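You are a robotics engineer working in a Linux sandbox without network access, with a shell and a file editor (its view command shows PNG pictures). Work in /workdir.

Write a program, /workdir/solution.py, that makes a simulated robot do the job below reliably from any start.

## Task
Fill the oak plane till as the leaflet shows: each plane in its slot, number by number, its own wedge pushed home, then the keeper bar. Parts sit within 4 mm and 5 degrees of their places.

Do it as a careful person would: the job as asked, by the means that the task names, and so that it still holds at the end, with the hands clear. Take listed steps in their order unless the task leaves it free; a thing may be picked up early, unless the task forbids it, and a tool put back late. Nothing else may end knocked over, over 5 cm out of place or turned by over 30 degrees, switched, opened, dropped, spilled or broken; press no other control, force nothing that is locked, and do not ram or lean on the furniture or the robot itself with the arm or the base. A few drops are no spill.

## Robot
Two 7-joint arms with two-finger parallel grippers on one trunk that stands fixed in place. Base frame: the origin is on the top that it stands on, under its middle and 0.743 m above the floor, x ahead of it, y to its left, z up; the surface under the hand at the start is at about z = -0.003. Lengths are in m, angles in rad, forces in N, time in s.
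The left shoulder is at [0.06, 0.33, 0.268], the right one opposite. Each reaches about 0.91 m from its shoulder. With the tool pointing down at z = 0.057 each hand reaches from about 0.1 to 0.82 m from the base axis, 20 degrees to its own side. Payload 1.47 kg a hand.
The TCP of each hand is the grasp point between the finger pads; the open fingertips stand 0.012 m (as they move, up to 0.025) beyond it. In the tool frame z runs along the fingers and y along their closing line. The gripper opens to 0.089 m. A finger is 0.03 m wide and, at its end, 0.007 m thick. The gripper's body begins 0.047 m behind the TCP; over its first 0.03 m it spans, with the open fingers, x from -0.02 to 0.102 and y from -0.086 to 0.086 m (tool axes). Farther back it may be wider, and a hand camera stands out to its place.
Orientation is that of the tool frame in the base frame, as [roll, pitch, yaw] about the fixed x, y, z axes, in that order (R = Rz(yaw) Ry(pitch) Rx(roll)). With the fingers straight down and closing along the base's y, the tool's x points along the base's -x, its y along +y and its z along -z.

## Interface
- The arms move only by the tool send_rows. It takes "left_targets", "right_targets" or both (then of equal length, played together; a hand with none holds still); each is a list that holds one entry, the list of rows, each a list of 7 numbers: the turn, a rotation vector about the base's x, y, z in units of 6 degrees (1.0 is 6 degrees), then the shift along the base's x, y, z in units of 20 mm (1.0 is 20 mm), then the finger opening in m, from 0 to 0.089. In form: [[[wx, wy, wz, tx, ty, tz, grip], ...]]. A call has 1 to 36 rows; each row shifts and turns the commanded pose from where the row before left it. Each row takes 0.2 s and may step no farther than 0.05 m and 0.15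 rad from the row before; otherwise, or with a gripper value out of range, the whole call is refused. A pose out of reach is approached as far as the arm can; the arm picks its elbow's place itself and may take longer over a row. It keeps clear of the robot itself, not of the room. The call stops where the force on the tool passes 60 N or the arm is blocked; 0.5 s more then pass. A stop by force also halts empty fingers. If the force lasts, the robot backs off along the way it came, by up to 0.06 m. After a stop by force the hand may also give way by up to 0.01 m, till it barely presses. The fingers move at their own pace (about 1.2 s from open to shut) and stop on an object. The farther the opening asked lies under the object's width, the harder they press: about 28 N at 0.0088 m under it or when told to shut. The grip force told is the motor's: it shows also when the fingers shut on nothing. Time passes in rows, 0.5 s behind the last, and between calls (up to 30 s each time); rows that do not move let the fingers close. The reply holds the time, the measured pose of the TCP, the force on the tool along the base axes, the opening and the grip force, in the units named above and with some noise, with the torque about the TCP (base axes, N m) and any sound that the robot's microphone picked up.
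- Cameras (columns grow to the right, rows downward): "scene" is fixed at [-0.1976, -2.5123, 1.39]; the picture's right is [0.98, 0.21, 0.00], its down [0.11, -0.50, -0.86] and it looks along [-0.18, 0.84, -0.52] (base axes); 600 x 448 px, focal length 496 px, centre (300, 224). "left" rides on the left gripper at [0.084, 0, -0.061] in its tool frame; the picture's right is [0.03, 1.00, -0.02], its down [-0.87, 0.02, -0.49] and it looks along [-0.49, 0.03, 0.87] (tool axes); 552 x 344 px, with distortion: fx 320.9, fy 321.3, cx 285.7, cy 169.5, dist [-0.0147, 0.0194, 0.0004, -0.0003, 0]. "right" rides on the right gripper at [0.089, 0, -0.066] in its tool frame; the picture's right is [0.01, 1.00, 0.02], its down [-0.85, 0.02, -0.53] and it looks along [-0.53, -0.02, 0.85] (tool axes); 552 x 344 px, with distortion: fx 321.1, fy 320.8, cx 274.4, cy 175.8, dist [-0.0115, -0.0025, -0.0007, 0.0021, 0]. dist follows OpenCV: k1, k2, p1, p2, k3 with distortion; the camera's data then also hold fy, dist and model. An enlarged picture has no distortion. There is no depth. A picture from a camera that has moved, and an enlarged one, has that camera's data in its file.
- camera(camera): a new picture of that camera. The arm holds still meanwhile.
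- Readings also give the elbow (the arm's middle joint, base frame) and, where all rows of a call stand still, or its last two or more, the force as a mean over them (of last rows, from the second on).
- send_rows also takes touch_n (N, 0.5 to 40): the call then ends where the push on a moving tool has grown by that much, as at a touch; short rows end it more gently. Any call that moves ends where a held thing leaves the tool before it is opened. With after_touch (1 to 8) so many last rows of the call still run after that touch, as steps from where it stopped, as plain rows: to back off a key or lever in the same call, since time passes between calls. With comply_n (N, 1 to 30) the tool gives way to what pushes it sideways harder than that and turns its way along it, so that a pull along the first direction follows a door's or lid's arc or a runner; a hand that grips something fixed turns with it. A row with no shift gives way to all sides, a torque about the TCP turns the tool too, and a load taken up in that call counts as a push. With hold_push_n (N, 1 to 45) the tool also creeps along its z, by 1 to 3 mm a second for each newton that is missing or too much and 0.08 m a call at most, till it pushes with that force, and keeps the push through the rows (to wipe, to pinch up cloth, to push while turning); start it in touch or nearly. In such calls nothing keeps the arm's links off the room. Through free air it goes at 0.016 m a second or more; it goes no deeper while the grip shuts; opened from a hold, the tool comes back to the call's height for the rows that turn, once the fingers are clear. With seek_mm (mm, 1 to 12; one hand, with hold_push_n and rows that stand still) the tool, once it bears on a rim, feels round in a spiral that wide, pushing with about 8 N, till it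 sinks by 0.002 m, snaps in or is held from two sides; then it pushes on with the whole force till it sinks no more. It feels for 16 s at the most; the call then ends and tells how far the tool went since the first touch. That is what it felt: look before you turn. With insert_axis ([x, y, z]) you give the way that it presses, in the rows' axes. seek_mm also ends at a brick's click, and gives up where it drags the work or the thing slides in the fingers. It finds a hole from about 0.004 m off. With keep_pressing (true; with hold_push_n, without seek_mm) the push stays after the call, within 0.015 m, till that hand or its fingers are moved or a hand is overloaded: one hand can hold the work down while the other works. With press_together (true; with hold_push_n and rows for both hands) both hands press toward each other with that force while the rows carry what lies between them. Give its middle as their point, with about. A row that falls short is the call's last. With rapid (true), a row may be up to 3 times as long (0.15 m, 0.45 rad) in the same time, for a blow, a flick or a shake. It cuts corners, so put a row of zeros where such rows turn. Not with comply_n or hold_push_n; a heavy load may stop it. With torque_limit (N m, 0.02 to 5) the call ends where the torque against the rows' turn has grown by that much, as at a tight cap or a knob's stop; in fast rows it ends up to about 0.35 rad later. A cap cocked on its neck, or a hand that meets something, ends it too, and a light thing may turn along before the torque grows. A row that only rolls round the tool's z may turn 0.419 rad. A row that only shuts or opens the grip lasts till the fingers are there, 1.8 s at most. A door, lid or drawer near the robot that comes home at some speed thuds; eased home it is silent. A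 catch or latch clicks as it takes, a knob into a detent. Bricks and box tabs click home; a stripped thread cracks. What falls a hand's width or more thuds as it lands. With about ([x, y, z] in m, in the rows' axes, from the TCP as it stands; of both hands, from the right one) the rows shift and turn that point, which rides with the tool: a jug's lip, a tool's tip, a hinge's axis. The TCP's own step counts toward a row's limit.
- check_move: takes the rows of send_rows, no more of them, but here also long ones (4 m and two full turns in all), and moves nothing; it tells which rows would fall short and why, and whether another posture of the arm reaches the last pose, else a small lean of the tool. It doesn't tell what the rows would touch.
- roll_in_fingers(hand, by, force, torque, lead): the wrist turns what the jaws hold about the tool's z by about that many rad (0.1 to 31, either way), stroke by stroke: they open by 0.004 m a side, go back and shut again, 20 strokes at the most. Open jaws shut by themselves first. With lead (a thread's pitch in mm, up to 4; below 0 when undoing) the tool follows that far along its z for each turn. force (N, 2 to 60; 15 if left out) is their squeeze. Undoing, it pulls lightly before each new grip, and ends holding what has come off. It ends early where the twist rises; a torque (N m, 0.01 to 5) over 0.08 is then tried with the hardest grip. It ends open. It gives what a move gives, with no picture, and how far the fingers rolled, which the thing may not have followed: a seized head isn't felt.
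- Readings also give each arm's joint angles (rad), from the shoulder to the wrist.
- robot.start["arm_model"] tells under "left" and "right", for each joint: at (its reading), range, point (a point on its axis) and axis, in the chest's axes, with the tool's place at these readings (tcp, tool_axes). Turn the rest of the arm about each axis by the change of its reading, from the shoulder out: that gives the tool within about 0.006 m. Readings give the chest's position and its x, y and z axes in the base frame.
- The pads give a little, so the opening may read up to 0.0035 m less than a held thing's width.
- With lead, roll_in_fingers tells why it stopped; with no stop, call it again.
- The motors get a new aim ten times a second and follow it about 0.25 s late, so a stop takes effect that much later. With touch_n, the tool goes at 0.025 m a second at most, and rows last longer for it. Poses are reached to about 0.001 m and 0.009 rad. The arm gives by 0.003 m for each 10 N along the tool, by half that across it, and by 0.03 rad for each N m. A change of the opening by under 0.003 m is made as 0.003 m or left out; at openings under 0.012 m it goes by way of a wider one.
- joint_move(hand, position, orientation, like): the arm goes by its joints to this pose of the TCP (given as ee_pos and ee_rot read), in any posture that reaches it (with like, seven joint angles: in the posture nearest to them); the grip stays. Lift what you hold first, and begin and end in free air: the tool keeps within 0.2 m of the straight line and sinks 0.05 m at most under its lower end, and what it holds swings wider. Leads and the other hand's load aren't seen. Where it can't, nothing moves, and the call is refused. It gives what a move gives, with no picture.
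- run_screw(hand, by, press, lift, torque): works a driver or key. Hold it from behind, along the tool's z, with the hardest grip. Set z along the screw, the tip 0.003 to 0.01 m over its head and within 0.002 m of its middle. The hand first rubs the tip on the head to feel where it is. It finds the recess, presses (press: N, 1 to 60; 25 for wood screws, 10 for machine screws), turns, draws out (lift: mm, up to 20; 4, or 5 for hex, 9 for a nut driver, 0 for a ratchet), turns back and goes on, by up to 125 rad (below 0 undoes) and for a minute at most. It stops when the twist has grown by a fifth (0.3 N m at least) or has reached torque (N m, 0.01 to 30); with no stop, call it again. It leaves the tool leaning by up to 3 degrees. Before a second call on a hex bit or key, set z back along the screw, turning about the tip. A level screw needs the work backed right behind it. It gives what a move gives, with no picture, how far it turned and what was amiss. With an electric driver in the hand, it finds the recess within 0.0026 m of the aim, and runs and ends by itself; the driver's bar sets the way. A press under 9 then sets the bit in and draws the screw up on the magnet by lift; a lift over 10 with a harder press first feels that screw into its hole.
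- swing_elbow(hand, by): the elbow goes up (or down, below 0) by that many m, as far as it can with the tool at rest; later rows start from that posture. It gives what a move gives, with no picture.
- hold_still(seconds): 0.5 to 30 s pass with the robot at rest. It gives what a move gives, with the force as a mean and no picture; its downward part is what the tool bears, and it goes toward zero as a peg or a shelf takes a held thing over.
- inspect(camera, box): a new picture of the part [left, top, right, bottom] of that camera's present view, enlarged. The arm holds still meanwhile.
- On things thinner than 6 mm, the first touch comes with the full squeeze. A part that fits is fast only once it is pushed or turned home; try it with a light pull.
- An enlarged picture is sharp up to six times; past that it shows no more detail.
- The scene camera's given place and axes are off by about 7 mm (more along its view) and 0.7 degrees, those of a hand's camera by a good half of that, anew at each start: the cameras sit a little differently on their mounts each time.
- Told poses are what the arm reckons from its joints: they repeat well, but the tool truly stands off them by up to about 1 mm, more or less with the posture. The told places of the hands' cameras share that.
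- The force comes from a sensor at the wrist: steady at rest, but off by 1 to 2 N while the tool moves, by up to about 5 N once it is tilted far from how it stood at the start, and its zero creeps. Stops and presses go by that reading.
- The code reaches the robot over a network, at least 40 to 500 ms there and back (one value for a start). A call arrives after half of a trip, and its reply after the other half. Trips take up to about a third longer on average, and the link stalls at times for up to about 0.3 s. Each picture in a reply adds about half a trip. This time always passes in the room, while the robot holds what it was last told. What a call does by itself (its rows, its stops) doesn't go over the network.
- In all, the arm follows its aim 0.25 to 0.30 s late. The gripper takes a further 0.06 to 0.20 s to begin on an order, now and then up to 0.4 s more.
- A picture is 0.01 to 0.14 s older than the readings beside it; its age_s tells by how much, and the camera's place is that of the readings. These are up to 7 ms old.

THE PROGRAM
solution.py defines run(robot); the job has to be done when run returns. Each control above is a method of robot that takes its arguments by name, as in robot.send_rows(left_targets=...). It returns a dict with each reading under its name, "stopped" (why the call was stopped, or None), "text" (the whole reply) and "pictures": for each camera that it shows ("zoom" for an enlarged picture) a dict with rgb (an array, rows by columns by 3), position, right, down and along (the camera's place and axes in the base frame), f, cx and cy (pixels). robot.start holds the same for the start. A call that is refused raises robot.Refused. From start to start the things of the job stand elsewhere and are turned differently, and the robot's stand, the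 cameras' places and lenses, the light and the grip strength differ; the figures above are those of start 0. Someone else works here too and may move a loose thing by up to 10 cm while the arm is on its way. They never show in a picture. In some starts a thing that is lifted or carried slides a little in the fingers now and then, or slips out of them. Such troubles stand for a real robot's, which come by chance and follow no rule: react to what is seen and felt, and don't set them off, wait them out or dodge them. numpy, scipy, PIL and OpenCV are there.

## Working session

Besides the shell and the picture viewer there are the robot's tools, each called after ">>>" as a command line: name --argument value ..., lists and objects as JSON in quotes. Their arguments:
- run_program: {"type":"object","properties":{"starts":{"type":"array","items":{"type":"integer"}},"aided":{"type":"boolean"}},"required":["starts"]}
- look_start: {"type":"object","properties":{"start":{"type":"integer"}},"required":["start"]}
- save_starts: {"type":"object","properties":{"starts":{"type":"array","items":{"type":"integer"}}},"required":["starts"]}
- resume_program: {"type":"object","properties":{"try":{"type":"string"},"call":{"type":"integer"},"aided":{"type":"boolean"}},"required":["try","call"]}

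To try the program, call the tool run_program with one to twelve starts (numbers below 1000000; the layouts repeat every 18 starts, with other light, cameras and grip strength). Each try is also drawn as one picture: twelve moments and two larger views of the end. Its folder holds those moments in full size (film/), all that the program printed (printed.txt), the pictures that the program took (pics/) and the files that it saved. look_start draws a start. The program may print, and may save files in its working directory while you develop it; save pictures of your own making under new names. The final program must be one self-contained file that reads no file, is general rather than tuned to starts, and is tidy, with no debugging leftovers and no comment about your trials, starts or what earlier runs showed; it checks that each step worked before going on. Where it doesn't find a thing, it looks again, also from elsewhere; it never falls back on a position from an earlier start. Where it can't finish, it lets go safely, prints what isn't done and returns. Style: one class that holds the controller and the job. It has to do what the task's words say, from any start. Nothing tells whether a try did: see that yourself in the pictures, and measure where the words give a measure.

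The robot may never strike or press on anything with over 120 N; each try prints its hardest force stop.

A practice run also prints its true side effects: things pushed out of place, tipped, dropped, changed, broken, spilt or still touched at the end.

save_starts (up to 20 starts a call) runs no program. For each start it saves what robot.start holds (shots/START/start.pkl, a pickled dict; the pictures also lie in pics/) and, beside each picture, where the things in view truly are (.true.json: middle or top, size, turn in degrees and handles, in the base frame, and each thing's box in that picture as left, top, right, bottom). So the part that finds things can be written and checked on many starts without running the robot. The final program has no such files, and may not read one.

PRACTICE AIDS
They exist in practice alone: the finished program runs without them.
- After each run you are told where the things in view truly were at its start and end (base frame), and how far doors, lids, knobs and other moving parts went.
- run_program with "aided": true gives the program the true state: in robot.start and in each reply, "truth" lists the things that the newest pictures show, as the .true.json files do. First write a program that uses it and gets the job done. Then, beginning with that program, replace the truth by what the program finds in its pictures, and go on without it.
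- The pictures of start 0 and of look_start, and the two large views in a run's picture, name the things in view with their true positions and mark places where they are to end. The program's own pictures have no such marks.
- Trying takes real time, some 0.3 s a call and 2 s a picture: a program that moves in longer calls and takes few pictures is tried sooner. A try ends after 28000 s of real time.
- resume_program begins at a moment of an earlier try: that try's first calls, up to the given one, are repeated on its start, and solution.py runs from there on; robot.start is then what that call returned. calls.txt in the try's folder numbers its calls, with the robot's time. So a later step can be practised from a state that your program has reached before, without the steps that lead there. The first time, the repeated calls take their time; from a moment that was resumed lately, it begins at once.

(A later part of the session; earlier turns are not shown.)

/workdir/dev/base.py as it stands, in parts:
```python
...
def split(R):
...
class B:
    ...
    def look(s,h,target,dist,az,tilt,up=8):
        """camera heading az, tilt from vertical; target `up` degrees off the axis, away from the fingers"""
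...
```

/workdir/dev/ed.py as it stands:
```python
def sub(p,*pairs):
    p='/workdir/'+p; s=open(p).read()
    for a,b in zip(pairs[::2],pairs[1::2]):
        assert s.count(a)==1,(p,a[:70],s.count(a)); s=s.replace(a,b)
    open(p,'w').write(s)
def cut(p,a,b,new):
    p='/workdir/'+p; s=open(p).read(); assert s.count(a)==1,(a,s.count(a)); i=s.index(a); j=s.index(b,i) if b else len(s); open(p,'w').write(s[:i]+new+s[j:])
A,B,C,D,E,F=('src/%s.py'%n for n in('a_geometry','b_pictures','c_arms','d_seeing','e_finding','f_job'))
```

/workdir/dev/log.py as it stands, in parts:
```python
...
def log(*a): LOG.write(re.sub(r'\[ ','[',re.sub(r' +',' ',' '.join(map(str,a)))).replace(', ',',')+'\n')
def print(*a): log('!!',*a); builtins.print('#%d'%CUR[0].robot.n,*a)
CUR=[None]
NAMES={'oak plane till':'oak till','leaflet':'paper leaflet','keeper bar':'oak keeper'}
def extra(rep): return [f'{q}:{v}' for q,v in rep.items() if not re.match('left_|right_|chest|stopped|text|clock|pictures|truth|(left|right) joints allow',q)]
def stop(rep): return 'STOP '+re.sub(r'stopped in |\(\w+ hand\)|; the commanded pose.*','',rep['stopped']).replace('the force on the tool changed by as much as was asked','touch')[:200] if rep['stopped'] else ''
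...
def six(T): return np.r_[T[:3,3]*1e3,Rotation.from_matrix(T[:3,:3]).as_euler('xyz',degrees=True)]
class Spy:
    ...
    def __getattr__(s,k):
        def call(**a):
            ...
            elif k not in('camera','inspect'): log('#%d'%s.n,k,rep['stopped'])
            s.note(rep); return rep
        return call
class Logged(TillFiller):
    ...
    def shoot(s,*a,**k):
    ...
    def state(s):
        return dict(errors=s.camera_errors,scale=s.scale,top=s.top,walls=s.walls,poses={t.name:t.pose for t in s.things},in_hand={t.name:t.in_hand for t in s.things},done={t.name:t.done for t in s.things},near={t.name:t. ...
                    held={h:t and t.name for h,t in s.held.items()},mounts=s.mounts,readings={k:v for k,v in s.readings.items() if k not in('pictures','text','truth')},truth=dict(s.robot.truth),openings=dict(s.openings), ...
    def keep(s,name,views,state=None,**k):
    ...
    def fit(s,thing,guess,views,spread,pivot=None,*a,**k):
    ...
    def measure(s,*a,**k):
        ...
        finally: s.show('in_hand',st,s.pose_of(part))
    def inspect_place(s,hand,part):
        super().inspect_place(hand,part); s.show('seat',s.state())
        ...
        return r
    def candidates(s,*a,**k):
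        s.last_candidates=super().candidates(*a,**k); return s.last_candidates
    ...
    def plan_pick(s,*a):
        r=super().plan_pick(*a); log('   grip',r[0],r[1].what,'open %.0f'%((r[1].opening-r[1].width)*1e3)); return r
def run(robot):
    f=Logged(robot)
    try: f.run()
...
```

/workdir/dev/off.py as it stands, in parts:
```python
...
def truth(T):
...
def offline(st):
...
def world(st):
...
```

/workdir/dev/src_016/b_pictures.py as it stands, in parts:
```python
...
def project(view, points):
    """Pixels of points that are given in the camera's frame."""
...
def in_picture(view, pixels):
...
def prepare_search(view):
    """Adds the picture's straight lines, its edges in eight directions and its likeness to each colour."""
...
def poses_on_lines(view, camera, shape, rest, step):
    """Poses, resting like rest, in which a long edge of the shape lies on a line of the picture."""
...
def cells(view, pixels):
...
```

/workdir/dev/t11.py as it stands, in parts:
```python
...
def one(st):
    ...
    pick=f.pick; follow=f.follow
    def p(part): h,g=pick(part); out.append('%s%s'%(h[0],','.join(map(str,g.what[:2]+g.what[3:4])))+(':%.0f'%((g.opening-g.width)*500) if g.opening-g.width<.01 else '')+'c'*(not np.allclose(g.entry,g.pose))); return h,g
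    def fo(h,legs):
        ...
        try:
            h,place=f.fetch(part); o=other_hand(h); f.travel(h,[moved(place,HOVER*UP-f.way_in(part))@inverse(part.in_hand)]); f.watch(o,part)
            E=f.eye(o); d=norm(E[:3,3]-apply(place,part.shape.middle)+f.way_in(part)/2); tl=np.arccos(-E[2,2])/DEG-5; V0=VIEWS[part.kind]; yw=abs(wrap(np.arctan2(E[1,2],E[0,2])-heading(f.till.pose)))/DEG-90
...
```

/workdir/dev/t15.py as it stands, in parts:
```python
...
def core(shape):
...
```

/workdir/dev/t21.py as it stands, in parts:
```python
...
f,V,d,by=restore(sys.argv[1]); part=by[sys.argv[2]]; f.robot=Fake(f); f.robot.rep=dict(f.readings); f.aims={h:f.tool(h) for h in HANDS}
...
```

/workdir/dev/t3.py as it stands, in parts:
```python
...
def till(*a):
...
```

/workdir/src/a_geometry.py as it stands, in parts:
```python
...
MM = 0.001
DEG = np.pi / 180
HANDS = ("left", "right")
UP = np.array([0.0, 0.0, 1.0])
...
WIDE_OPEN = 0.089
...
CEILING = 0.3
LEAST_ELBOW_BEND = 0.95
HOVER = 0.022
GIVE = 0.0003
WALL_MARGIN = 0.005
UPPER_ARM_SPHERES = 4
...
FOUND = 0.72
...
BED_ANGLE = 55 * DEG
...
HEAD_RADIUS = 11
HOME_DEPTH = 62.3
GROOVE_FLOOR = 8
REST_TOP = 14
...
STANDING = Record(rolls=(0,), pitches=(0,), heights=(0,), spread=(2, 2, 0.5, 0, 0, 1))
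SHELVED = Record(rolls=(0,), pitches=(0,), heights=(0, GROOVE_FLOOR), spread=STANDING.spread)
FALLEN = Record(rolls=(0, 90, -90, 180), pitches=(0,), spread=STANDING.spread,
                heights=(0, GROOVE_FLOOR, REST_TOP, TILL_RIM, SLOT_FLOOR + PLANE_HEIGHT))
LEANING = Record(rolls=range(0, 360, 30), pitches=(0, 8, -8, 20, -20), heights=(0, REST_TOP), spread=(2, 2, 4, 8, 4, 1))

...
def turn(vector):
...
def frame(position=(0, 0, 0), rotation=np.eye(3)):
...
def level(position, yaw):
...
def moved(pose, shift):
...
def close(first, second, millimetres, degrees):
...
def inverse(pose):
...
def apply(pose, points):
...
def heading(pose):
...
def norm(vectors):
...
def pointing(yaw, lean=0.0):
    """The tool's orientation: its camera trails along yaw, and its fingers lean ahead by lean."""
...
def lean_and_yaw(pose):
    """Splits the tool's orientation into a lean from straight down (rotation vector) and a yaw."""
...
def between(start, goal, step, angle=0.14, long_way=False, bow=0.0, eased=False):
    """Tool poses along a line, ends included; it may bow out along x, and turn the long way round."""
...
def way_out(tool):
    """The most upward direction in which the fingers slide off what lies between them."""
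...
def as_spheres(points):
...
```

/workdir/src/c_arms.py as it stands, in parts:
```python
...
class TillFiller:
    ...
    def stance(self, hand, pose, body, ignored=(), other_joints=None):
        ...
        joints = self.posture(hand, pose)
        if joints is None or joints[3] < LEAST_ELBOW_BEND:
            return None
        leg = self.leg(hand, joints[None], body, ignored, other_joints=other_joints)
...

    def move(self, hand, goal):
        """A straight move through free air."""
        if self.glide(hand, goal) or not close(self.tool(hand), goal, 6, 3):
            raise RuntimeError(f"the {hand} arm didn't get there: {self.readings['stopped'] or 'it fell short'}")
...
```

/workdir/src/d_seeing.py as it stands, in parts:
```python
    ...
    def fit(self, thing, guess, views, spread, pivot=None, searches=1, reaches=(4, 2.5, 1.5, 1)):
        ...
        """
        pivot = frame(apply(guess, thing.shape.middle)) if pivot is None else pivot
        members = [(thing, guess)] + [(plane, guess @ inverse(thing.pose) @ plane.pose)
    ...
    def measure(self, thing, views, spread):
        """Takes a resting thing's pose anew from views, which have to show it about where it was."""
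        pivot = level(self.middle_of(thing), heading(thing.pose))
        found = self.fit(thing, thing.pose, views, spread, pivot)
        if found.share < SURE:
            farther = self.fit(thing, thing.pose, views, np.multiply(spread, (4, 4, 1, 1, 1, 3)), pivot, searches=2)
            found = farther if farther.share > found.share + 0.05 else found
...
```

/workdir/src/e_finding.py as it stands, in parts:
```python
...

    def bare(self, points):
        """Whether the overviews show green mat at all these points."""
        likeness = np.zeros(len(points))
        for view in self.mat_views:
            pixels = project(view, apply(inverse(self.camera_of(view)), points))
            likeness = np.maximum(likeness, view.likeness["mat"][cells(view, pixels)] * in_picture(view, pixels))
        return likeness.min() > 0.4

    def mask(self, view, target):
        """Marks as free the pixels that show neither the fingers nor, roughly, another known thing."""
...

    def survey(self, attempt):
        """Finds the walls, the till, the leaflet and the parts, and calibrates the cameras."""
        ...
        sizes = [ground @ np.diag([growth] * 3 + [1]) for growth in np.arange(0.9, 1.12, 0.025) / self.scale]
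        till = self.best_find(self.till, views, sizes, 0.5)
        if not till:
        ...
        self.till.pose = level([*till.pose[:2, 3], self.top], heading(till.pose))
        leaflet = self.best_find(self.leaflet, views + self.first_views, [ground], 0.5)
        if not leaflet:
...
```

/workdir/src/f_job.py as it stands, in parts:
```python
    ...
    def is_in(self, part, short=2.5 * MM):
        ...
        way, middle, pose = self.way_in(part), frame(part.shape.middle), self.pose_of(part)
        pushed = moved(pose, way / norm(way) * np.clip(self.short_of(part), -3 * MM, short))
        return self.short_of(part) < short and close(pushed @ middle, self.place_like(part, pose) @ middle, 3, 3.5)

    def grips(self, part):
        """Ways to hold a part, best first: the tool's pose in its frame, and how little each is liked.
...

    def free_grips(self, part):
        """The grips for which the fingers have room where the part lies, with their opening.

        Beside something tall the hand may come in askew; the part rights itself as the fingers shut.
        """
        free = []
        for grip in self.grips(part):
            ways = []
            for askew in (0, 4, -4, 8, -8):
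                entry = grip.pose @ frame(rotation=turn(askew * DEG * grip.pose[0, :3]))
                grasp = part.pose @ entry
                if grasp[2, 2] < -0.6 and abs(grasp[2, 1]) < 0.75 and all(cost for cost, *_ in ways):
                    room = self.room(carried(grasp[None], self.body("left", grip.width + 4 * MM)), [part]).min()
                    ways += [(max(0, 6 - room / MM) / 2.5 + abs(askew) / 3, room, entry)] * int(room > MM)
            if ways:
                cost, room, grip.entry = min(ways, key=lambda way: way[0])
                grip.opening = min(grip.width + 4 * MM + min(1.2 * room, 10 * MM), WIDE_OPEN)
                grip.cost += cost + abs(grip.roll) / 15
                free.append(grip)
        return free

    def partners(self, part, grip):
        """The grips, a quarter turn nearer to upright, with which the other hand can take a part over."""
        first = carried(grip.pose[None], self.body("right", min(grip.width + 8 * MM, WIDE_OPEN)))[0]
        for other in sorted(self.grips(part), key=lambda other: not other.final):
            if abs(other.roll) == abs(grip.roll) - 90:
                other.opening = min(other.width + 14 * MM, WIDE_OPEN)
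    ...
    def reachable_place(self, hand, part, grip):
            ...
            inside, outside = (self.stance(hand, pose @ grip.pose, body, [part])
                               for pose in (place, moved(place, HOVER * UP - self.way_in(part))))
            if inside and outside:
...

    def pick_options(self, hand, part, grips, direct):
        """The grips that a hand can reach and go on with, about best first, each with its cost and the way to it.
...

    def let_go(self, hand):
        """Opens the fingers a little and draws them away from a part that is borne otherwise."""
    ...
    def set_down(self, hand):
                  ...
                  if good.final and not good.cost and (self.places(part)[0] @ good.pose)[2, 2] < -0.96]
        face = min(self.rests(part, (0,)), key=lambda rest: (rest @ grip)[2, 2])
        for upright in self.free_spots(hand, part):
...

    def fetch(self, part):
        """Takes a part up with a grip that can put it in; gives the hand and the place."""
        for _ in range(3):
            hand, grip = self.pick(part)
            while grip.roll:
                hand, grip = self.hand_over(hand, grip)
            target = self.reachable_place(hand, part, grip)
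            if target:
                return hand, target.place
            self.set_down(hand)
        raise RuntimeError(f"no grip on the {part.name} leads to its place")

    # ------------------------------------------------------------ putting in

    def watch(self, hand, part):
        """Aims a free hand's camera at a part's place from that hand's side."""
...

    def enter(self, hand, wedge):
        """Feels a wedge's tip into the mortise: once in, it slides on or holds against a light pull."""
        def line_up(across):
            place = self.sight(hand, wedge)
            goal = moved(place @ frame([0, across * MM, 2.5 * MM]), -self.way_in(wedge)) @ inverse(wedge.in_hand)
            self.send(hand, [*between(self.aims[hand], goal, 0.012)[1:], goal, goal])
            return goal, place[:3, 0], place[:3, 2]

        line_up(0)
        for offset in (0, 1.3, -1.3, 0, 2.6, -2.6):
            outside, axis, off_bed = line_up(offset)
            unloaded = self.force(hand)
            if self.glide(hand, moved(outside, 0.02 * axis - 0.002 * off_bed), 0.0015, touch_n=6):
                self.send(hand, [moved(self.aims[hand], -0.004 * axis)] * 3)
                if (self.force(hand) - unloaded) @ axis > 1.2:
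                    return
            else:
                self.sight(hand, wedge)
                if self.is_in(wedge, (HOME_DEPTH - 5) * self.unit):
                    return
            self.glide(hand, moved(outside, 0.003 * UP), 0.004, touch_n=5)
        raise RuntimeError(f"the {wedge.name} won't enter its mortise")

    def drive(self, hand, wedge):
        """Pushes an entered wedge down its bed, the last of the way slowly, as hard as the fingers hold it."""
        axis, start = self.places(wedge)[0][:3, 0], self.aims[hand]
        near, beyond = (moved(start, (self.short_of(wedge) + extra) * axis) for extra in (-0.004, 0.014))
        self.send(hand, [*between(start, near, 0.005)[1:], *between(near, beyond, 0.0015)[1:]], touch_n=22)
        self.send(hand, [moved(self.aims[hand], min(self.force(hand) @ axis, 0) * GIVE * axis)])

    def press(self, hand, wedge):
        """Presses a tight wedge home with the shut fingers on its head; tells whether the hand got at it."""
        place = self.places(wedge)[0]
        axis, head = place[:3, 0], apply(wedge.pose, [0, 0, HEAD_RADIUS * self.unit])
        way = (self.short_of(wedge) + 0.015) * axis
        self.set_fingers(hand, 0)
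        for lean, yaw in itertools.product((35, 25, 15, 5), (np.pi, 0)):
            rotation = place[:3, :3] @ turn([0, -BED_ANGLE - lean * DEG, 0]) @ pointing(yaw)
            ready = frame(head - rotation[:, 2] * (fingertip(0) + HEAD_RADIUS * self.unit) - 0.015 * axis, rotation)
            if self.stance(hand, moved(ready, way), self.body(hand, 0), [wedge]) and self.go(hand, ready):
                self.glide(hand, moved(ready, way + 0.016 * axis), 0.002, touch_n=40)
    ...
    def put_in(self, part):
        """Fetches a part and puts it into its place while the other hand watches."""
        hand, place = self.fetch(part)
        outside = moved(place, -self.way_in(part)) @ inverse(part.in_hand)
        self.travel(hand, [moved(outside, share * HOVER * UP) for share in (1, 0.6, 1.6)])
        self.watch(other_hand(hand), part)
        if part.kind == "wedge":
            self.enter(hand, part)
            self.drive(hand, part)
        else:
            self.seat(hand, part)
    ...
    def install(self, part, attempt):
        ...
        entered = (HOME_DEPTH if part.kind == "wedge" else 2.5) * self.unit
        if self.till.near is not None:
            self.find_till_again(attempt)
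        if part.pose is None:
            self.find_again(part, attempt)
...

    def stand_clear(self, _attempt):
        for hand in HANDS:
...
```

```bash
cd /workdir/dev; cat > e32.py <<'E'
from ed import *
sub(A,'LEAST_ELBOW_BEND = 0.95\n','LEAST_ELBOW_BEND = 0.95\nLEAST_WRIST_BEND = 0.3\nMOST_FOREARM_TWIST = 2.1\n')
sub(C,'''        if joints is None or joints[3] < LEAST_ELBOW_BEND:
''','''        if (joints is None or joints[3] < LEAST_ELBOW_BEND or abs(joints[4]) > MOST_FOREARM_TWIST
                or joints[5] < LEAST_WRIST_BEND):
''','''    def move(self, hand, goal):
        """A straight move through free air."""
        if self.glide(hand, goal) or not''','''    def move(self, hand, goal, rest=0):
        """A straight move through free air, and so many rows at rest."""
        poses = [*between(self.aims[hand], goal, 0.012)[1:], *[goal] * rest]
        if self.send(hand, poses) or not''')
cut(E,'    def bare(','    def mask(','''    def bare(self, points):
        """Whether some picture has shown green mat under each of these points."""
        points, likeness = np.c_[points[:, :2], np.full(len(points), self.top)], np.zeros(len(points))
        for view in self.mat_views:
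            pixels = project(view, apply(inverse(self.camera_of(view)), points))
            likeness = np.maximum(likeness, view.likeness["mat"][cells(view, pixels)] * in_picture(view, pixels))
        return (likeness > 0.4).all()

''')
cut(E,'    def candidates(','    def survey(','''    def candidates(self, thing, views, rests, spread):
        """Fitted poses at which the thing may rest in the views, each with a score, best first."""
        step, poses, fits = max(thing.shape.size) / 40, [], []
        for view in views:
            self.mask(view, thing)
            for rest in rests:
                own = poses_on_lines(view, self.camera_of(view), thing.shape, rest, step)
                for some in np.array_split(own, len(own) // 15000 + 1):
                    poses.append(self.best_voted(thing, self.possible(thing, some), [view], 100 + 200 // len(rests)))
        poses = self.best_voted(thing, np.vstack(poses), views, 1000)
        while len(poses) and len(fits) < 5:
            fits.append(self.rate(thing, poses[0], views, spread))
            poses = poses[norm(carried(poses - poses[0], as_spheres(thing.shape.core[:8]))).max(1) > 0.012]
        return sorted(fits, key=lambda found: -found.score)

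    def rate(self, thing, guess, views, spread):
        """Fits a thing to the views that show it, and scores the fit by its edges and colour."""
        views = [view for view in views if self.vote(tint_votes, thing, guess[None], [view], 1)[0] > 0]
        found = self.fit(thing, guess, views, spread, searches=1 + bool(spread[3]), reaches=(3, 2, 1.5))
        found.tint = self.vote(tint_votes, thing, found.pose[None], views, 3)[0] if views else 0
        found.thing, found.score = thing, found.share * found.amount / (found.amount + 8) + 0.5 * found.tint
        return found

    def best_find(self, thing, views, rests, spread=STANDING.spread, needed=FOUND):
        """The best pose for a thing in the views, or None."""
        fits = [found for found in self.candidates(thing, views, rests, spread)
                if found.score > needed and len(self.possible(thing, found.pose[None]))]
        return fits[0] if fits else None

    def find_lying(self, part, views, lie):
        """The best pose for a part that lies in one of these ways, or None."""
        faces = [turn([0, pitch * DEG, 0]) @ turn([roll * DEG, 0, 0]) for roll in lie.rolls for pitch in lie.pitches
                 if part.kind != "keeper" or -90 < roll <= 90]
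        rests = [frame((self.top + height * self.unit - (part.shape.points @ face[2]).min()) * UP, face)
                 for face in faces for height in lie.heights]
        return self.best_find(part, views, rests, lie.spread)

    def find_parts(self, parts, views, lie):
        """Finds parts in the views, the clearest first, so that none takes another's place."""
        for part in parts:
            self.forget(part)
        finds = [self.find_lying(part, views, lie) for part in parts]
        while any(finds):
            *finds, found = sorted(filter(None, finds), key=lambda found: found.score)
            if len(self.possible(found.thing, found.pose[None])):
                found.thing.pose = found.pose
            else:
                finds.append(self.find_lying(found.thing, views, lie))

    def find_fallen(self, part, views):
        """Finds a part that may lie on any face or lean on something."""
        self.forget(part)
        found = self.find_lying(part, views, FALLEN)
        if not found or found.share < 0.75:
            leaning = self.find_lying(part, views, LEANING)
            found = leaning if leaning and (not found or leaning.score > found.score + 0.04) else found
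        part.pose = found.pose if found else None

    def search_view(self, point, distance, yaw, tilt):
        hand = self.nearest_hand(point)
        self.look_at(hand, point, distance, yaw, tilt)
        view = prepare_search(self.shoot(hand))
        self.mat_views = self.mat_views[:7] + self.mat_views[7:][-12:] + [view]
        return view

    def overview(self, attempt):
        """Pictures of the whole top from high above; each attempt looks from other places."""
        x, wall = 0.35 + 0.06 * ((attempt + 1) % 3 - 1), self.walls[0]
        ys = np.linspace(-0.41, (wall[3] + 0.17 - x * wall[0]) / wall[1], 7)
        return [self.search_view(np.array([x, y, self.top]), 0.43, -90, 4 * (attempt % 4))
                for y in [*ys[ys <= 0.11][::-1], *ys[ys > 0.11][::-1]]]

    def close_views(self, point):
        """Near pictures of a place on the top, from three sides."""
        return [self.search_view(np.r_[point[:2], self.top + 0.02], 0.3, yaw, tilt)
                for yaw, tilt in ((-90, 25), (-90, -15), (180, 25))]

    def find_loose_parts(self, views):
        """Finds all parts that are still to go in; the small wedges take a second, nearer look."""
        self.find_parts(self.planes + [self.keeper], views, STANDING)
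        self.find_parts(self.wedges, views, SHELVED)
        points, near = np.array([self.middle_of(wedge) for wedge in self.wedges if wedge.pose is not None]), []
        while len(points):
            neighbours = norm(points[:, None] - points) < 0.11
            group = neighbours[neighbours.sum(1).argmax()]
            near += self.close_views(points[group].mean(0))
            points = points[~group]
        if near:
            self.find_parts(self.wedges, near, SHELVED)

    def check_neighbours(self, part, views):
        """Measures the loose parts around a fallen one anew; any that it knocked away is looked for."""
        for other in self.parts:
            if other is not part and other.pose is not None and not other.done:
                if norm((self.outline_of(other) - part.near)[:, :2]).min() < 0.1:
                    try:
                        self.measure(other, views, STANDING.spread)
                    except RuntimeError:
                        self.find_fallen(other, views)

    def find_again(self, part, attempt):
        """Looks for a part in its place if it was near that, around where it was last, then over the whole top."""
        if part.near is not None and norm(part.near - apply(self.places(part)[0], part.shape.middle)) < 0.08:
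            hand = HANDS[attempt % 2]
            self.park(other_hand(hand))
            self.watch(hand, part)
            self.inspect_place(hand, part)
        if part.pose is None and part.near is not None:
            views = self.close_views(part.near)
            self.check_neighbours(part, views)
            self.find_fallen(part, views)
        if part.pose is None:
            self.find_fallen(part, self.overview(attempt))
        if part.pose is not None and (part.near is None or norm((self.middle_of(part) - part.near)[:2]) > 0.07):
            self.find_fallen(part, self.close_views(self.middle_of(part)))
        if part.pose is None:
            raise RuntimeError(f"the {part.name} is nowhere to be seen")

    def find_till_again(self, attempt):
        self.till.near = None

''')
sub(E,'views, sizes, 0.5)','views, sizes, needed=0.5)','[ground], 0.5)','[ground], needed=0.5)')
sub(A,'rolls=range(0, 360, 30)','rolls=range(-150, 181, 30)')
sub(D,'pivot = frame(apply(guess, thing.shape.middle)) if pivot','pivot = level(apply(guess, thing.shape.middle), heading(guess)) if pivot',
'''        pivot = level(self.middle_of(thing), heading(thing.pose))
        found = self.fit(thing, thing.pose, views, spread, pivot)
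''','''        found = self.fit(thing, thing.pose, views, spread)
''','1, 1, 3)), pivot, searches=2)','1, 1, 3)), searches=2)')
cut(F,'    def free_grips(','    def partners(','''    def free_grips(self, part):
        """The grips for which the fingers have room where the part lies, with their opening.

        Beside something tall the hand may come in askew; the part rights itself as the fingers shut.
        """
        free = []
        for grip in self.grips(part):
            ways = []
            for askew in (0, 4, -4, 8, -8):
                entry = grip.pose @ frame(rotation=turn(askew * DEG * grip.pose[0, :3]))
                grasp = part.pose @ entry
                if grasp[2, 2] < -0.6 and abs(grasp[2, 1]) < 0.75 and all(cost for cost, *_ in ways):
                    spheres = carried(grasp[None], self.body("left", grip.width + 4 * MM))[0]
                    room = self.room(spheres, [part]).min()
                    if room > MM:
                        ways.append((max(0, 6 - room / MM) / 2.5 + abs(askew) / 3, room, entry, spheres))
            if ways:
                cost, room, grip.entry, spheres = min(ways, key=lambda way: way[0])
                low = spheres[spheres[:, 2] < self.top + (REST_TOP - 2) * MM]
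                grip.opening = min(grip.width + 4 * MM + min(1.2 * room, 10 * MM), WIDE_OPEN)
                grip.cost += cost + abs(grip.roll) / 15 + (0 if len(low) == 0 or self.bare(low) else 4)
                grip.cost += sum(close(grip.pose, tried, 8, 5) + close(grip.pose, tried, 15, 25) / 2 for tried in part.tried)
                free.append(grip)
        return free

''')
cut(F,'    def pick_options(','    def let_go(','''    def hovering(self, part, place):
        """Where a part waits before it goes into a place."""
        return moved(place, HOVER * UP - self.way_in(part))

    def pick_options(self, hand, part, grips, direct):
        """The grips that a hand can reach and go on with, about best first, each with its cost and the way to it.

        The tool should stand upright at the part's place or, if it is to set the part down, where that lies.
        """
        stand = self.places(part)[0] if direct else part.pose
        for cost, grip in sorted(((grip.cost + norm(lean_and_yaw(stand @ grip.pose)[0]) / (10 * DEG), grip)
                                  for grip in grips), key=lambda pair: pair[0]):
            grasp, body = part.pose @ grip.entry, self.body(hand, grip.opening)
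            there = self.stance(hand, grasp, body, [part])
            target = there and self.reachable_place(hand, part, grip)
            if not there or (direct and not target) or (grip.roll and not any(self.partners(part, grip))):
                continue
            legs = self.route(hand, self.joints(hand), moved(grasp, 0.1 * way_out(grasp)), body)
            last = legs and self.line(hand, legs[-1].joints, grasp, body, [part])
            if not last or last.room.min() <= 0:
                continue
            if direct:
                loaded = self.body(hand, grip.width, part, inverse(grip.pose))
                lift = self.line(hand, last.joints, moved(grasp, LIFT * UP), loaded, [part])
                onward = lift and self.route(hand, lift.joints, self.hovering(part, target.place) @ grip.pose, loaded, part)
                if not onward or any(leg.curve is None for leg in onward):
                    continue
                cost += 0.3 * abs(target.wrist - there.joints[6])
            yield Record(hand=hand, grip=grip, legs=legs, cost=cost, place=target.place if direct else None)

    def plan_pick(self, part):
        """A hand, a grip and the way to it, or None; if possible one with which the part can go straight in."""
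        near, grips = self.nearest_hand(self.middle_of(part)), self.free_grips(part)
        first = other_hand(near) if len(part.tried) % 4 == 3 else near
        for direct, hand in itertools.product((True, False), (first, other_hand(first))):
            suited = [grip for grip in grips if grip.final or not direct]
            if suited:
                self.park(other_hand(hand))
            options = list(itertools.islice(self.pick_options(hand, part, suited, direct), 3))
            if options:
                return min(options, key=lambda option: option.cost)
        return None

    # ------------------------------------------------------------ picking up and letting go

    def shoves(self, part):
        """Free shifts of a part along the top, short ones first, each with the tool's pose behind it and its opening."""
        points, middle, bearing = self.outline_of(part), self.middle_of(part), heading(part.pose)
        least = min(self.room(as_spheres(points), [part]).min(), 0) - 2 * MM
        for distance, quarter, side in itertools.product((0.04, 0.08, 0.13, 0.2), range(4), (1, -1)):
            way, across = turn((bearing + quarter * np.pi / 2) * UP).T[:2]
            path = points + np.linspace(0, distance, 12)[:, None, None] * way
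            front = path[-1][points @ way > (points @ way).max() - 5 * MM]
            if self.room(as_spheres(np.vstack(path)), [part]).min() > least and self.bare(front[::5] + 0.01 * way):
                opening = np.clip(0.7 * np.ptp(points @ across) - 0.025, 0, 0.06)
                rotation = pointing(bearing + (quarter + side - 1) * np.pi / 2, side * 15 * DEG)
                tips = middle + ((points - middle) @ way).min() * way - 0.026 * way
                tips[2] = points[:, 2].min() + min(0.3 * np.ptp(points[:, 2]), 0.01) + 4 * MM
                yield distance * way, frame(tips - fingertip(opening) * rotation[:, 2], rotation), opening

    def shove(self, part):
        """Pushes a part that the fingers can't get round to where they can."""
        start = part.pose
        for (shift, behind, opening), hand in itertools.product(list(self.shoves(part)), HANDS):
            self.park(other_hand(hand))
            body, goal = self.body(hand, opening), moved(behind, shift * (1 + 0.01 / norm(shift)))
            ready = self.stance(hand, behind, body)
            stroke = ready and self.line(hand, ready.joints, goal, body, [part])
            if not stroke or stroke.room.min() < 2 * MM or not self.bare(behind[None, :3, 3]):
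                continue
            part.pose = moved(start, shift)
            helps, part.pose = self.plan_pick(part), start
            if helps:
                self.park(other_hand(hand))
                self.set_fingers(hand, opening)
                if self.go(hand, moved(behind, 0.03 * UP)) and not self.glide(hand, behind, touch_n=5):
                    self.glide(hand, goal, touch_n=12)
                    self.glide(hand, moved(self.aims[hand], 0.05 * UP - 0.01 * shift / norm(shift)))
                    part.pose = moved(start, shift)
                    return

    def close_on(self, hand, part, grip):
        """Brings the open fingers round a part from just outside and shuts them; gives the force in free air."""
        grasp = self.pose_of(part) @ grip.entry
        outside = moved(grasp, 0.04 * way_out(grasp))
        play = 3 * MM if part.kind == "wedge" and grip.roll % 180 else MM + 0.01 * grip.width
        self.move(hand, outside, rest=3)
        unloaded = self.force(hand)
        if not self.glide(hand, grasp, touch_n=6) or close(self.tool(hand), grasp, 4, 2):
            self.set_fingers(hand, 0)
            if abs(self.gap(hand) + 0.2 * MM - grip.width) < play:
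                part.in_hand = inverse(self.tool(hand)) @ grasp @ inverse(grip.pose)
                part.in_hand[1, 3] = inverse(grip.pose)[1, 3]
                self.held = {hand: part, other_hand(hand): None}
                return unloaded
            self.set_fingers(hand, grip.opening)
        self.glide(hand, outside)
        if not any(self.held.values()):
            self.forget(part)
        raise RuntimeError(f"the fingers didn't get round the {part.name}")

    def hold_rest_down(self, hand, wedge):
        """Presses shut fingers on the wedge rest, beside a wedge's blade; tells whether they got there."""
        pose = self.pose_of(wedge)
        self.set_fingers(hand, 0)
        leans = sorted(itertools.product((0, 20, -20, 35, -35), repeat=2), key=norm)
        for along, (ahead, aside), across, yaw in itertools.product((55, 70, 85), leans, (20, -20), (0, np.pi)):
            tips = apply(pose, np.array([along * self.scale, across, REST_TOP - GROOVE_FLOOR + 12]) * MM)
            rotation = turn(aside * DEG * pose[:3, 0]) @ pointing(heading(pose) + yaw, ahead * DEG)
            above = frame(tips - fingertip(0) * rotation[:, 2], rotation)
            if not self.bare(tips[None]) and self.go(hand, above):
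                if self.glide(hand, moved(above, -0.018 * UP), 0.002, touch_n=5):
                    self.glide(hand, moved(self.aims[hand], -15 * GIVE * UP), 0.002)
                    return True
        return False

    def lift(self, hand, part, unloaded):
        """Lifts a part. A wedge that sits tight and takes its rest along is drawn out with the other hand's help."""
        down, other = self.aims[hand], other_hand(hand)
        if part.kind == "wedge":
            self.move(hand, moved(down, 0.01 * UP), rest=4)
        if part.kind == "wedge" and (unloaded - self.force(hand))[2] > 0.8:
            self.glide(hand, down, 0.003)
            if not self.hold_rest_down(other, part):
                self.let_go(hand)
                raise RuntimeError(f"the {part.name} sticks in its rest")
            self.glide(hand, moved(down, 0.025 * UP), 0.002)
            self.glide(other, moved(self.aims[other], LIFT * UP))
            self.park(other)
        self.move(hand, moved(down, LIFT * UP))

    def pick(self, part):
        """Measures a part from just above, takes it and lifts it; gives the plan that it followed."""
        plan = self.plan_pick(part)
        if not plan:
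            self.shove(part)
            self.forget(part)
            raise RuntimeError(f"there was no room to hold the {part.name}")
        hand = plan.hand
        self.set_fingers(hand, plan.grip.opening)
        if not self.follow(hand, plan.legs):
            raise RuntimeError(f"the {hand} arm can't get at the {part.name}")
        self.measure(part, [self.shoot(hand, self.outline_of(part))], (3, 3, 0.5, 0, 0, 2))
        part.tried.append(plan.grip.pose)
        self.lift(hand, part, self.close_on(hand, part, plan.grip))
        return plan

''')
sub(F,'for pose in (place, moved(place, HOVER * UP - self.way_in(part))))','for pose in (place, self.hovering(part, place)))')
sub(A,'HOVER = 0.022\n','HOVER = 0.022\nLIFT = 0.04\n')
cut(F,'    def fetch(','    # ------------------------------------------------------------ putting in','''    def fetch(self, part):
        """Brings a part over its place with a grip that can put it in; gives the hand that holds it."""
        for _ in range(3):
            plan = self.pick(part)
            hand, grip = plan.hand, plan.grip
            while grip.roll:
                hand, grip = self.hand_over(hand, grip)
            target = self.reachable_place(hand, part, grip)
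            over = target and self.hovering(part, target.place) @ inverse(part.in_hand)
            if target and any(self.go(hand, moved(over, extra * UP)) for extra in (0, -0.009, 0.013)):
                return hand
            self.set_down(hand)
        raise RuntimeError(f"no grip on the {part.name} leads to its place")

''')
sub(F,', cost=cost, place=target.place if direct else None)',', cost=cost)')
cut(F,'    def enter(','    def inspect_place(','''    def enter(self, hand, wedge):
        """Feels a wedge's tip into the mortise: once in, it slides on or holds against a light pull.

        Gives the tool's pose at which the wedge will be home.
        """
        def line_up(across, off_bed):
            place = self.sight(hand, wedge) @ frame([0, across * MM, 0])
            home = place @ inverse(wedge.in_hand)
            goal = moved(home, off_bed * MM * place[:3, 2] - self.way_in(wedge))
            self.send(hand, [*between(self.aims[hand], goal, 0.012)[1:], goal, goal])
            return home, goal, place[:3, 0]

        line_up(0, 4.5)
        for offsets in ((0, 4.5), (1.3, 4.5), (-1.3, 4.5), (0, 7.5), (0, 1.5), (2.6, 4.5), (-2.6, 4.5)):
            home, outside, axis = line_up(*offsets)
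            unloaded = self.force(hand)
            if self.glide(hand, moved(outside, 0.3 * (home - outside)[:3, 3]), 0.0015, touch_n=6):
                self.send(hand, [moved(self.aims[hand], -0.004 * axis)] * 3)
                if (self.force(hand) - unloaded) @ axis > 1.2:
                    return home
            else:
                self.sight(hand, wedge)
                if self.is_in(wedge, (HOME_DEPTH - 5) * self.unit):
                    return home
            self.glide(hand, moved(outside, 0.003 * UP), 0.004, touch_n=5)
        raise RuntimeError(f"the {wedge.name} won't enter its mortise")

    def push(self, hand, wedge, home, limit):
        """Pushes a wedge down its bed in stages, until it stands firm at the tool's pose home or at a limit (N).

        The arm bends aside under the load, which would cant and jam the wedge; each stage makes up for that.
        """
        axis, _, off_bed = self.places(wedge)[0][:3, :3].T
        command, bend, sliding = self.aims[hand], np.zeros(3), 0.0
        for _ in range(20):
            away = (self.tool(hand) - home)[:3, 3]
            short, load = -away @ axis, max(-self.force(hand) @ axis, 0)
            sliding = load if short > 3 * MM else sliding
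            if short < -4 * MM or load > np.clip(sliding + 8, 18, limit):
                break
            bend -= away + short * axis + MM * off_bed
            bend *= min(1, GIVE * load / norm(bend))
            step = np.clip(min(short - 4 * MM, (limit - load) * 3 * GIVE), 2 * MM, 15 * MM)
            self.aims[hand], command = command, moved(home, ((command - home)[:3, 3] @ axis + step) * axis + bend)
            if self.glide(hand, command, 0.002, touch_n=min(limit + 5 - load, 40)):
                command = moved(self.tool(hand), -self.force(hand) * GIVE)
                break
        self.aims[hand] = command
        self.glide(hand, self.tool(hand), 0.004)

    def press(self, hand, wedge):
        """Presses a tight wedge home with the shut fingers on its head; tells whether the hand got at it."""
        place = self.places(wedge)[0]
        axis, head = place[:3, 0], np.array([0, 0, HEAD_RADIUS * self.unit])
        self.set_fingers(hand, 0)
        for lean, yaw in itertools.product((10, 0, 20), (np.pi, 0)):
            rotation = place[:3, :3] @ turn([0, -BED_ANGLE - lean * DEG, 0]) @ pointing(yaw)
            touching, home = (frame(apply(pose, head) - rotation[:, 2] * (fingertip(0) + head[2]), rotation)
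                              for pose in (wedge.pose, place))
            if self.stance(hand, home, self.body(hand, 0), [wedge]) and self.go(hand, moved(touching, -0.012 * axis)):
                self.glide(hand, moved(touching, 0.004 * axis), 0.002, touch_n=4)
                self.push(hand, wedge, home, 40)
                self.glide(hand, moved(self.aims[hand], 0.015 * (UP - axis)))
                return True
        return False

''')
sub(F,'''        hand, place = self.fetch(part)
        outside = moved(place, -self.way_in(part)) @ inverse(part.in_hand)
        self.travel(hand, [moved(outside, share * HOVER * UP) for share in (1, 0.6, 1.6)])
''','''        hand = self.fetch(part)
''','''            self.enter(hand, part)
            self.drive(hand, part)
''','''            self.push(hand, part, self.enter(hand, part), 30)
''','''        pushed = moved(pose, way / norm(way) * np.clip(self.short_of(part), -3 * MM, short))
        return self.short_of(part) < short and close(pushed @ middle, self.place_like(part, pose) @ middle, 3, 3.5)
''','''        pushed = moved(pose, way / norm(way) * np.clip(self.short_of(part), -3 * MM, short))
        play = (3, 3.5) if self.short_of(part) < 2.5 * MM else (7, 6)
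        return self.short_of(part) < short and close(pushed @ middle, self.place_like(part, pose) @ middle, *play)
''')
E
python3 e32.py; python3 - <<'E'
import re
p='/workdir/dev/log.py'; s=open(p).read()
s=s.replace("""log('   grip',r[0],r[1].what,'open %.0f'%((r[1].opening-r[1].width)*1e3)); return r""","""log('   grip',*((r.hand,r.grip.what,'open %.0f cost %.1f'%((r.grip.opening-r.grip.width)*1e3,r.cost)) if r else ['NONE'])); return r
    def find_fallen(s,part,views):
        s.keep('v%04d_fallen_%s'%(s.robot.n,part.name.replace(' ','_')),views,parts=[part.name]); t=time.time(); super().find_fallen(part,views); o=s.robot.truth.get(part.name,{})
        log('   fallen %.0fs'%(time.time()-t),part.pose is not None and six(part.pose@frame(part.shape.middle)),'true',o.get('centre'),o.get('yaw'),o.get('tilt'),o.get('foot_top_z'))""")
s=s.replace("openings=dict(s.openings),","openings=dict(s.openings),tried={t.name:list(t.tried) for t in s.things},")
s=s.replace("def run(robot):\n    f=Logged(robot)","def run(robot):\n    pickle.dump(robot.start,open('start.pkl','wb')); f=Logged(robot)")
open(p,'w').write(s)
p='/workdir/dev/t11.py'; s=open(p).read()
s=s.replace("def p(part): h,g=pick(part);","def p(part): r=pick(part); h,g=r.hand,r.grip;").replace("; return h,g","; return r").replace("h,place=f.fetch(part); o=other_hand(h); f.travel(h,[moved(place,HOVER*UP-f.way_in(part))@inverse(part.in_hand)]);","h=f.fetch(part); o=other_hand(h); place=f.place_like(part,f.pose_of(part));")
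open(p,'w').write(s)
E
time python3 t11.py 2>&1 | cut -c1-330
```

```text
multiprocessing.pool.RemoteTraceback: 
"""
Traceback (most recent call last):
  File "/workdir/dev/t11.py", line 16, in one
    h=f.fetch(part); o=other_hand(h); place=f.place_like(part,f.pose_of(part)); f.watch(o,part)
  File "<string>", line 1648, in fetch
  File "<string>", line 1625, in set_down
AttributeError: 'TillFiller' object has no attribute 'rests'. Did you mean: 'press'?
"""

The above exception was the direct cause of the following exception:

Traceback (most recent call last):
  File "/workdir/dev/t11.py", line 26, in <module>
    print(*pmap(one,[int(a) for a in sys.argv[1:]] or range(18)),sep='\n')
           ~~~~^^^^^^^^^^^^^^^^^^^^^^^^^^^^^^^^^^^^^^^^^^^^^^^^^
  File "/workdir/dev/off.py", line 46, in pmap
    with mp.get_context('fork').Pool(2) as p: return p.map(fn,items,1)
                                                     ~~~~~^^^^^^^^^^^^
AttributeError: 'TillFiller' object has no attribute 'rests'
real	3m10.830s
user	6m14.095s
sys	0m1.322s
```

```bash
cd /workdir/dev; cat > e33.py <<'E'
from ed import *
cut(E,'    def find_lying(','    def find_parts(','''    def rests(self, part, lie):
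        """A part's poses over the origin for these ways of lying."""
        faces = [turn([0, pitch * DEG, 0]) @ turn([roll * DEG, 0, 0]) for roll in lie.rolls for pitch in lie.pitches
                 if part.kind != "keeper" or -90 < roll <= 90]
        return [frame((self.top + height * self.unit - (part.shape.points @ face[2]).min()) * UP, face)
                for face in faces for height in lie.heights]

    def find_lying(self, part, views, lie):
        return self.best_find(part, views, self.rests(part, lie), lie.spread)

''')
cut(E,'    def find_till_again(','    def survey(','''    def check_till(self):
        """Measures the till from both sides, and sees that all that was put in still sits there."""
        views = []
        for hand, yaw in zip(HANDS, (-90, 90)):
            self.look_at(hand, self.middle_of(self.till), 0.42, heading(self.till.pose) / DEG + yaw, 25)
            views.append(self.shoot(hand, self.outline_of(self.till)))
        self.measure(self.till, views, (2, 2, 0.2, 0, 0, 0.7))
        self.till.near = None
        for part in self.parts:
            if part.done and self.fit(part, part.pose, views, (0.5, 0.5, 0.5, 0, 0, 0.2), searches=0).share < 0.45:
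                part.done = False
                self.forget(part)

    def search_till(self, attempt):
        """Looks for the till over the whole top: for the last plane in it, if it holds any."""
        views, mark = self.overview(attempt), [self.till, *(plane for plane in self.planes if plane.done)][-1]
        group, rest = [(thing, thing.pose) for thing in self.things if thing.done or thing is self.till], mark.pose
        for thing, _ in group:
            thing.pose = None
        found = self.best_find(mark, views, [frame(rest[2, 3] * UP)], needed=0.5)
        for thing, pose in group:
            thing.pose = found.pose @ inverse(rest) @ pose if found else pose

    def find_till_again(self, attempt):
        try:
            self.check_till()
        except RuntimeError:
            self.search_till(attempt)
            self.check_till()

''')
sub(F,'self.rests(part, (0,))','self.rests(part, FALLEN)','''        if self.till.near is not None:
            self.find_till_again(attempt)
''','','''            if self.glide(hand, moved(outside, 0.3 * (home - outside)[:3, 3]), 0.0015, touch_n=6):
                self.send(hand, [moved(self.aims[hand], -0.004 * axis)] * 3)
                if (self.force(hand) - unloaded) @ axis > 1.2:
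                    return home
            else:
                self.sight(hand, wedge)
                if self.is_in(wedge, (HOME_DEPTH - 5) * self.unit):
                    return home
            self.glide(hand, moved(outside, 0.003 * UP), 0.004, touch_n=5)
''','''            if not self.glide(hand, moved(outside, 0.3 * (home - outside)[:3, 3]), 0.0015, touch_n=6):
                with suppress(RuntimeError):
                    self.sight(hand, wedge)
                    if self.is_in(wedge, (HOME_DEPTH - 5) * self.unit):
                        return home
            for back in (moved(self.aims[hand], -0.004 * axis), moved(outside, 0.003 * UP)):
                stuck = self.send(hand, [*between(self.aims[hand], back, 0.004)[1:], back, back, back], touch_n=12)
                if stuck or (self.force(hand) - unloaded) @ axis > 1:
                    return home
''','''[1:], goal, goal])
            return home''','''[1:], goal, goal, goal])
            return home''')
cut(F,'    def stand_clear(','def run(robot)','''    def missing(self):
        return [part for part in self.parts if not part.done]

    def install_next(self, attempt):
        if self.till.near is not None:
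            self.find_till_again(attempt)
        for part in self.missing()[:1]:
            self.install(part, attempt)
            if not self.missing():
                self.check_till()

    def stand_clear(self, _attempt):
        for hand in HANDS:
            self.park(hand)

    def lower_and_let_go(self):
        """The last resort for a part that finds no place: lowers it until it is borne."""
        for hand in filter(self.held.get, HANDS):
            with suppress(RuntimeError, self.robot.Refused):
                self.glide(hand, moved(self.aims[hand], -CEILING * UP), touch_n=6)
                self.let_go(hand)

    def run(self):
        going = self.persist(self.survey)
        for _ in range(2 * len(self.parts)):
            going = going and self.missing() and self.persist(self.install_next)
        if not self.persist(self.stand_clear):
            self.lower_and_let_go()
            self.persist(self.stand_clear)
        names = [part.name for part in self.missing()]
        print("Not in place: " + ", ".join(names) + "." if names else "The till is filled.")


''')
E
python3 e33.py; time python3 t11.py 2>&1 | cut -c1-330
```

```text
0 20s l0,0,3 15 | l0,0,3:4 12b | l-12,0,3:5 12b | l0,0,3 12b | l0,0,3 15 | r4,30,3 17 | l4,10,3 17 | r4,40,3c 17b | l4,10,3 17 | l4,20,3 17 | r0,-15,0 12bL |
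1 12s l24,0,3 14 | l0,0,0 12 | l0,0,0 12L | l0,0,0 12 | l12,0,3 14 | r4,20,3 16 | l4,10,3 16 | l4,30,3 16 | l4,10,3 16 | r4,50,3 17 | r0,15,0 9 |
2 13s l0,0,3 12L | l0,0,0 12L | l0,0,3 12 | l0,0,0 12L | l0,0,3 12 | r4,50,3c 17 | r4,50,3 17 | r4,-10,0 10L r4,0,3 4 r4,40,3 17 | l4,10,3 17 | r4,10,3 17 | r0,0,0 10b |
3 22s l0,0,0 15 | l0,0,0 12b | l0,0,3:5 12b | l0,0,0 12bL | l0,0,3 15 | l4,10,3 18 | l4,20,3:4c 18 | r4,20,3 18b | l4,10,3 18 | l4,20,3 18 | r0,-30,3 10b {0.35,59,45} (7s)|
4 16s l0,0,3 14L | l0,0,3 14 | l0,0,0 12bL {0.30,22,45} | l0,0,3 12b | l0,0,3 14 | l4,50,3 17 | r4,30,3 17L | r4,40,3 17L | r4,30,3 17 | r4,50,3 17L | r0,0,0 9 |
5 27s l0,0,3 15 | l0,0,0 15 | l12,0,3:3 12b | l0,0,3 12b (7s)| l0,0,3 15 | r4,-10,3 10 r4,50,3 18 | r4,10,3:5 18 | l4,40,3 18b | l4,10,3 18 | l4,10,3 18 | r0,0,3 12L |
6 31s l0,0,0:3 15 | l0,0,0 12b | l0,0,3 12b | r0,0,3 15L | <the right arm has no free way> | <the right arm has no free way> | <the right arm has no free way> | <the right arm has no free way> | <the right arm has no free way> | <the right arm has no free way> | <the right arm has no free way> (18s)|
7 30s l-24,0,3 14 | l0,0,3 12 (13s)| l0,0,3 12b | l0,0,0 12bL | l0,0,3 14 | l4,10,3 16 | r4,40,3 16 | r4,50,3 17 | l4,10,3 16 | l4,20,3 16 | r60,0,0 9bL (7s)|
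8 21s l12,0,3:3 15 | l0,0,0 15 | l36,0,0 12b | l0,0,3 12b | l0,0,0:5 15 | r4,-20,3 10 r4,50,3 17b | l4,20,3 17 | r4,-20,3 10 r4,50,3 17 | r4,-10,0 10L r4,50,3 17 | r4,20,3 17 | r0,15,0 10 |
9 29s l0,0,3 14 | l12,-15,3 12 | l0,0,0 12bL | l0,0,0 12b | l0,0,3 14 | r4,-10,0 9 r4,50,3 17 | l4,30,3 17 | r4,-10,3 9 r4,40,3 17 | r4,-10,0 9L r4,50,3 17b | l4,10,3 16 | r0,-15,0 17L (7s)|
10 21s l0,0,3:3 12 | l-36,-15,0 12 (7s)| l0,0,0 12 | l24,0,3 12 | l0,0,0 12 | l4,10,3 16 | l4,40,3 17 | r4,50,3 17 | l4,20,3 17 | l4,20,3 17 | r0,0,3 12b |
11 28s l-36,0,0 14 | l0,0,0:4 14 | l0,0,3 14 | l0,-15,3 14 | l24,0,3 14 | r4,-10,3 9 r4,50,3 18b | l4,10,3 17 | r4,-10,0 9 r4,50,3 18b | r4,-10,3 9 r4,50,3 18b | r4,10,3 17 | r0,-15,3 9b |
12 32s l12,0,3 14 | l0,0,3 14 | l0,0,3 12b | l12,0,3:3 12b | l0,0,0 14L | l4,20,3 17 | r4,50,3c 18 | r4,50,3 18 | l4,10,3 17 | r4,30,3 17 | r0,-15,0 17bL (11s)|
13 30s l0,0,3:3c 14 | l0,0,3 12b | l0,0,3 12b | l0,0,3 12b | l0,0,3 14 | r4,-10,0 9L r4,50,3:4 18b | r4,-10,0 9 r4,50,3:4 18b | r4,40,3:4 18 | r4,-10,0 9 r4,50,3 18b | r4,-10,3 9 r4,50,3 18 | r0,0,3 14bL (6s)|
14 34s l12,0,3 15b (14s)| l0,0,0:5 12b | l0,0,3 12b | l0,0,3 12b | l0,-15,3 15 | r4,50,3 17 | r4,50,3 17 | r4,50,3 17 | r4,0,0 10 r4,50,3 17 | r4,40,3 17 | r0,0,3 12L |
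15 29s l0,0,3 14 | l0,0,3 12b | l0,0,3 14 | l0,-15,3 14 | l0,0,0 14L | r4,-10,3 9 r4,30,3 17 | l4,10,3 17 | r4,50,3 18 | r4,-10,3 9 r4,50,3 18b | l4,10,3 17 | r0,0,3 14b |
16 26s l0,0,3 14 | l12,0,0 12 {0.29,16,45} | l0,0,3 12b | l0,0,3 12b | l0,15,3 14 | l4,50,3 18 | l4,40,3 17 | l4,50,3 18b | r4,50,3 18 | r4,50,3 18 | r-20,0,3 9b (7s)|
17 32s l0,0,0:3 14 | l0,0,3 14 | l0,0,3 12b (6s)| l0,0,0:3 14 | l0,0,3 14 | r4,50,3 17b | l4,10,3:4 17 | r4,-20,3 9 r4,50,3 17b | r4,-20,0 9 r4,50,3 17b | r4,-10,0 9L r4,50,3 17b | r20,0,0 12L |
real	4m9.326s
user	7m47.693s
sys	0m1.225s
```

```bash
cd /workdir/dev; cat > t22.py <<'E'
from off import *
st,idx=int(sys.argv[1]),int(sys.argv[2])
f=world(st); V=offline(st)[1]; f.mat_views=[prepare_search(V[n]) for n in('r0','r1','r2','r3','l0','l1')]
f.measure=lambda *a:None; f.measure_in_hand=lambda *a:None; f.shoot=lambda *a:None
for p in f.parts[:idx]: p.pose=f.places(p)[0]; p.done=True
part=f.parts[idx]; f.robot.width=part.shape.size[1]; print(f.middle_of(part),heading(part.pose)/DEG)
h=f.fetch(part); o=other_hand(h); place=f.place_like(part,f.pose_of(part)); f.watch(o,part); f.move(h,place@inverse(part.in_hand)); f.let_go(h)
print(h,f.joints(h),f.tool(h)[:3,3],f.joints(o),f.tool(o)[:3,3])
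exec(open('t21.py').read().split('\n',5)[5].split('t=f.reach')[0]); f.leg=L
f.park(h)
E
python3 t22.py 6 3 2>&1 | head -18 | cut -c1-200
```

```text
[0.33 0.11 0.03] -179.00000000000003
right [ 1.05 -0.36 -0.38  2.64 -0.18  0.84 -5.48] [ 0.32 -0.12  0.14] [ 0.83 -0.35 -0.    2.43  0.35  0.8   2.21] [ 0.32 -0.02  0.25]
  leg None 1 [ 0.27 -0.49  0.48] [-0.67 -0.55  0.    1.8  -0.    1.89  0.73] apart 150 150 150 room 100 100 100
  leg {} 2 [ 0.32 -0.12  0.14] [ 1.05 -0.36 -0.38  2.64 -0.18  0.84 -5.48] apart 26 26 26 None
  leg {} 3 [ 0.32 -0.12  0.17] [ 1.05 -0.41 -0.36  2.61 -0.18  0.93 -5.48] apart 26 17 17 None
  leg {} 5 [ 0.32 -0.12  0.19] [ 1.05 -0.45 -0.35  2.56 -0.18  1.02 -5.47] apart 26 15 15 None
  leg {} 7 [ 0.32 -0.12  0.22] [ 1.05 -0.49 -0.33  2.5  -0.17  1.12 -5.47] apart 26 14 17 None
  leg {} 9 [ 0.32 -0.12  0.26] [ 1.06 -0.52 -0.32  2.4  -0.16  1.24 -5.47] apart 26 14 28 None
  leg {} 12 [ 0.32 -0.12  0.3 ] [ 1.06 -0.52 -0.3   2.3  -0.15  1.35 -5.47] apart 26 14 26 None
  leg {} 2 [ 0.32 -0.12  0.14] [ 1.05 -0.36 -0.38  2.64 -0.18  0.84 -5.48] apart 26 26 26 None
  leg {} 3 [ 0.32 -0.12  0.17] [ 1.05 -0.41 -0.36  2.61 -0.18  0.93 -5.48] apart 26 17 17 None
  leg {} 5 [ 0.32 -0.12  0.19] [ 1.05 -0.45 -0.35  2.56 -0.18  1.02 -5.47] apart 26 15 15 None
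  leg {} 7 [ 0.32 -0.12  0.22] [ 1.05 -0.49 -0.33  2.5  -0.17  1.12 -5.47] apart 26 14 17 None
  leg {} 9 [ 0.32 -0.12  0.26] [ 1.06 -0.52 -0.32  2.4  -0.16  1.24 -5.47] apart 26 14 28 None
  leg {} 12 [ 0.32 -0.12  0.3 ] [ 1.06 -0.52 -0.3   2.3  -0.15  1.35 -5.47] apart 26 14 26 None
  leg None 1 [ 0.27 -0.43  0.48] [-0.44 -0.65  0.    1.86 -0.    1.93  0.96] apart 157 157 157 room 100 100 100
Traceback (most recent call last):
  File "/workdir/dev/t22.py", line 10, in <module>
```

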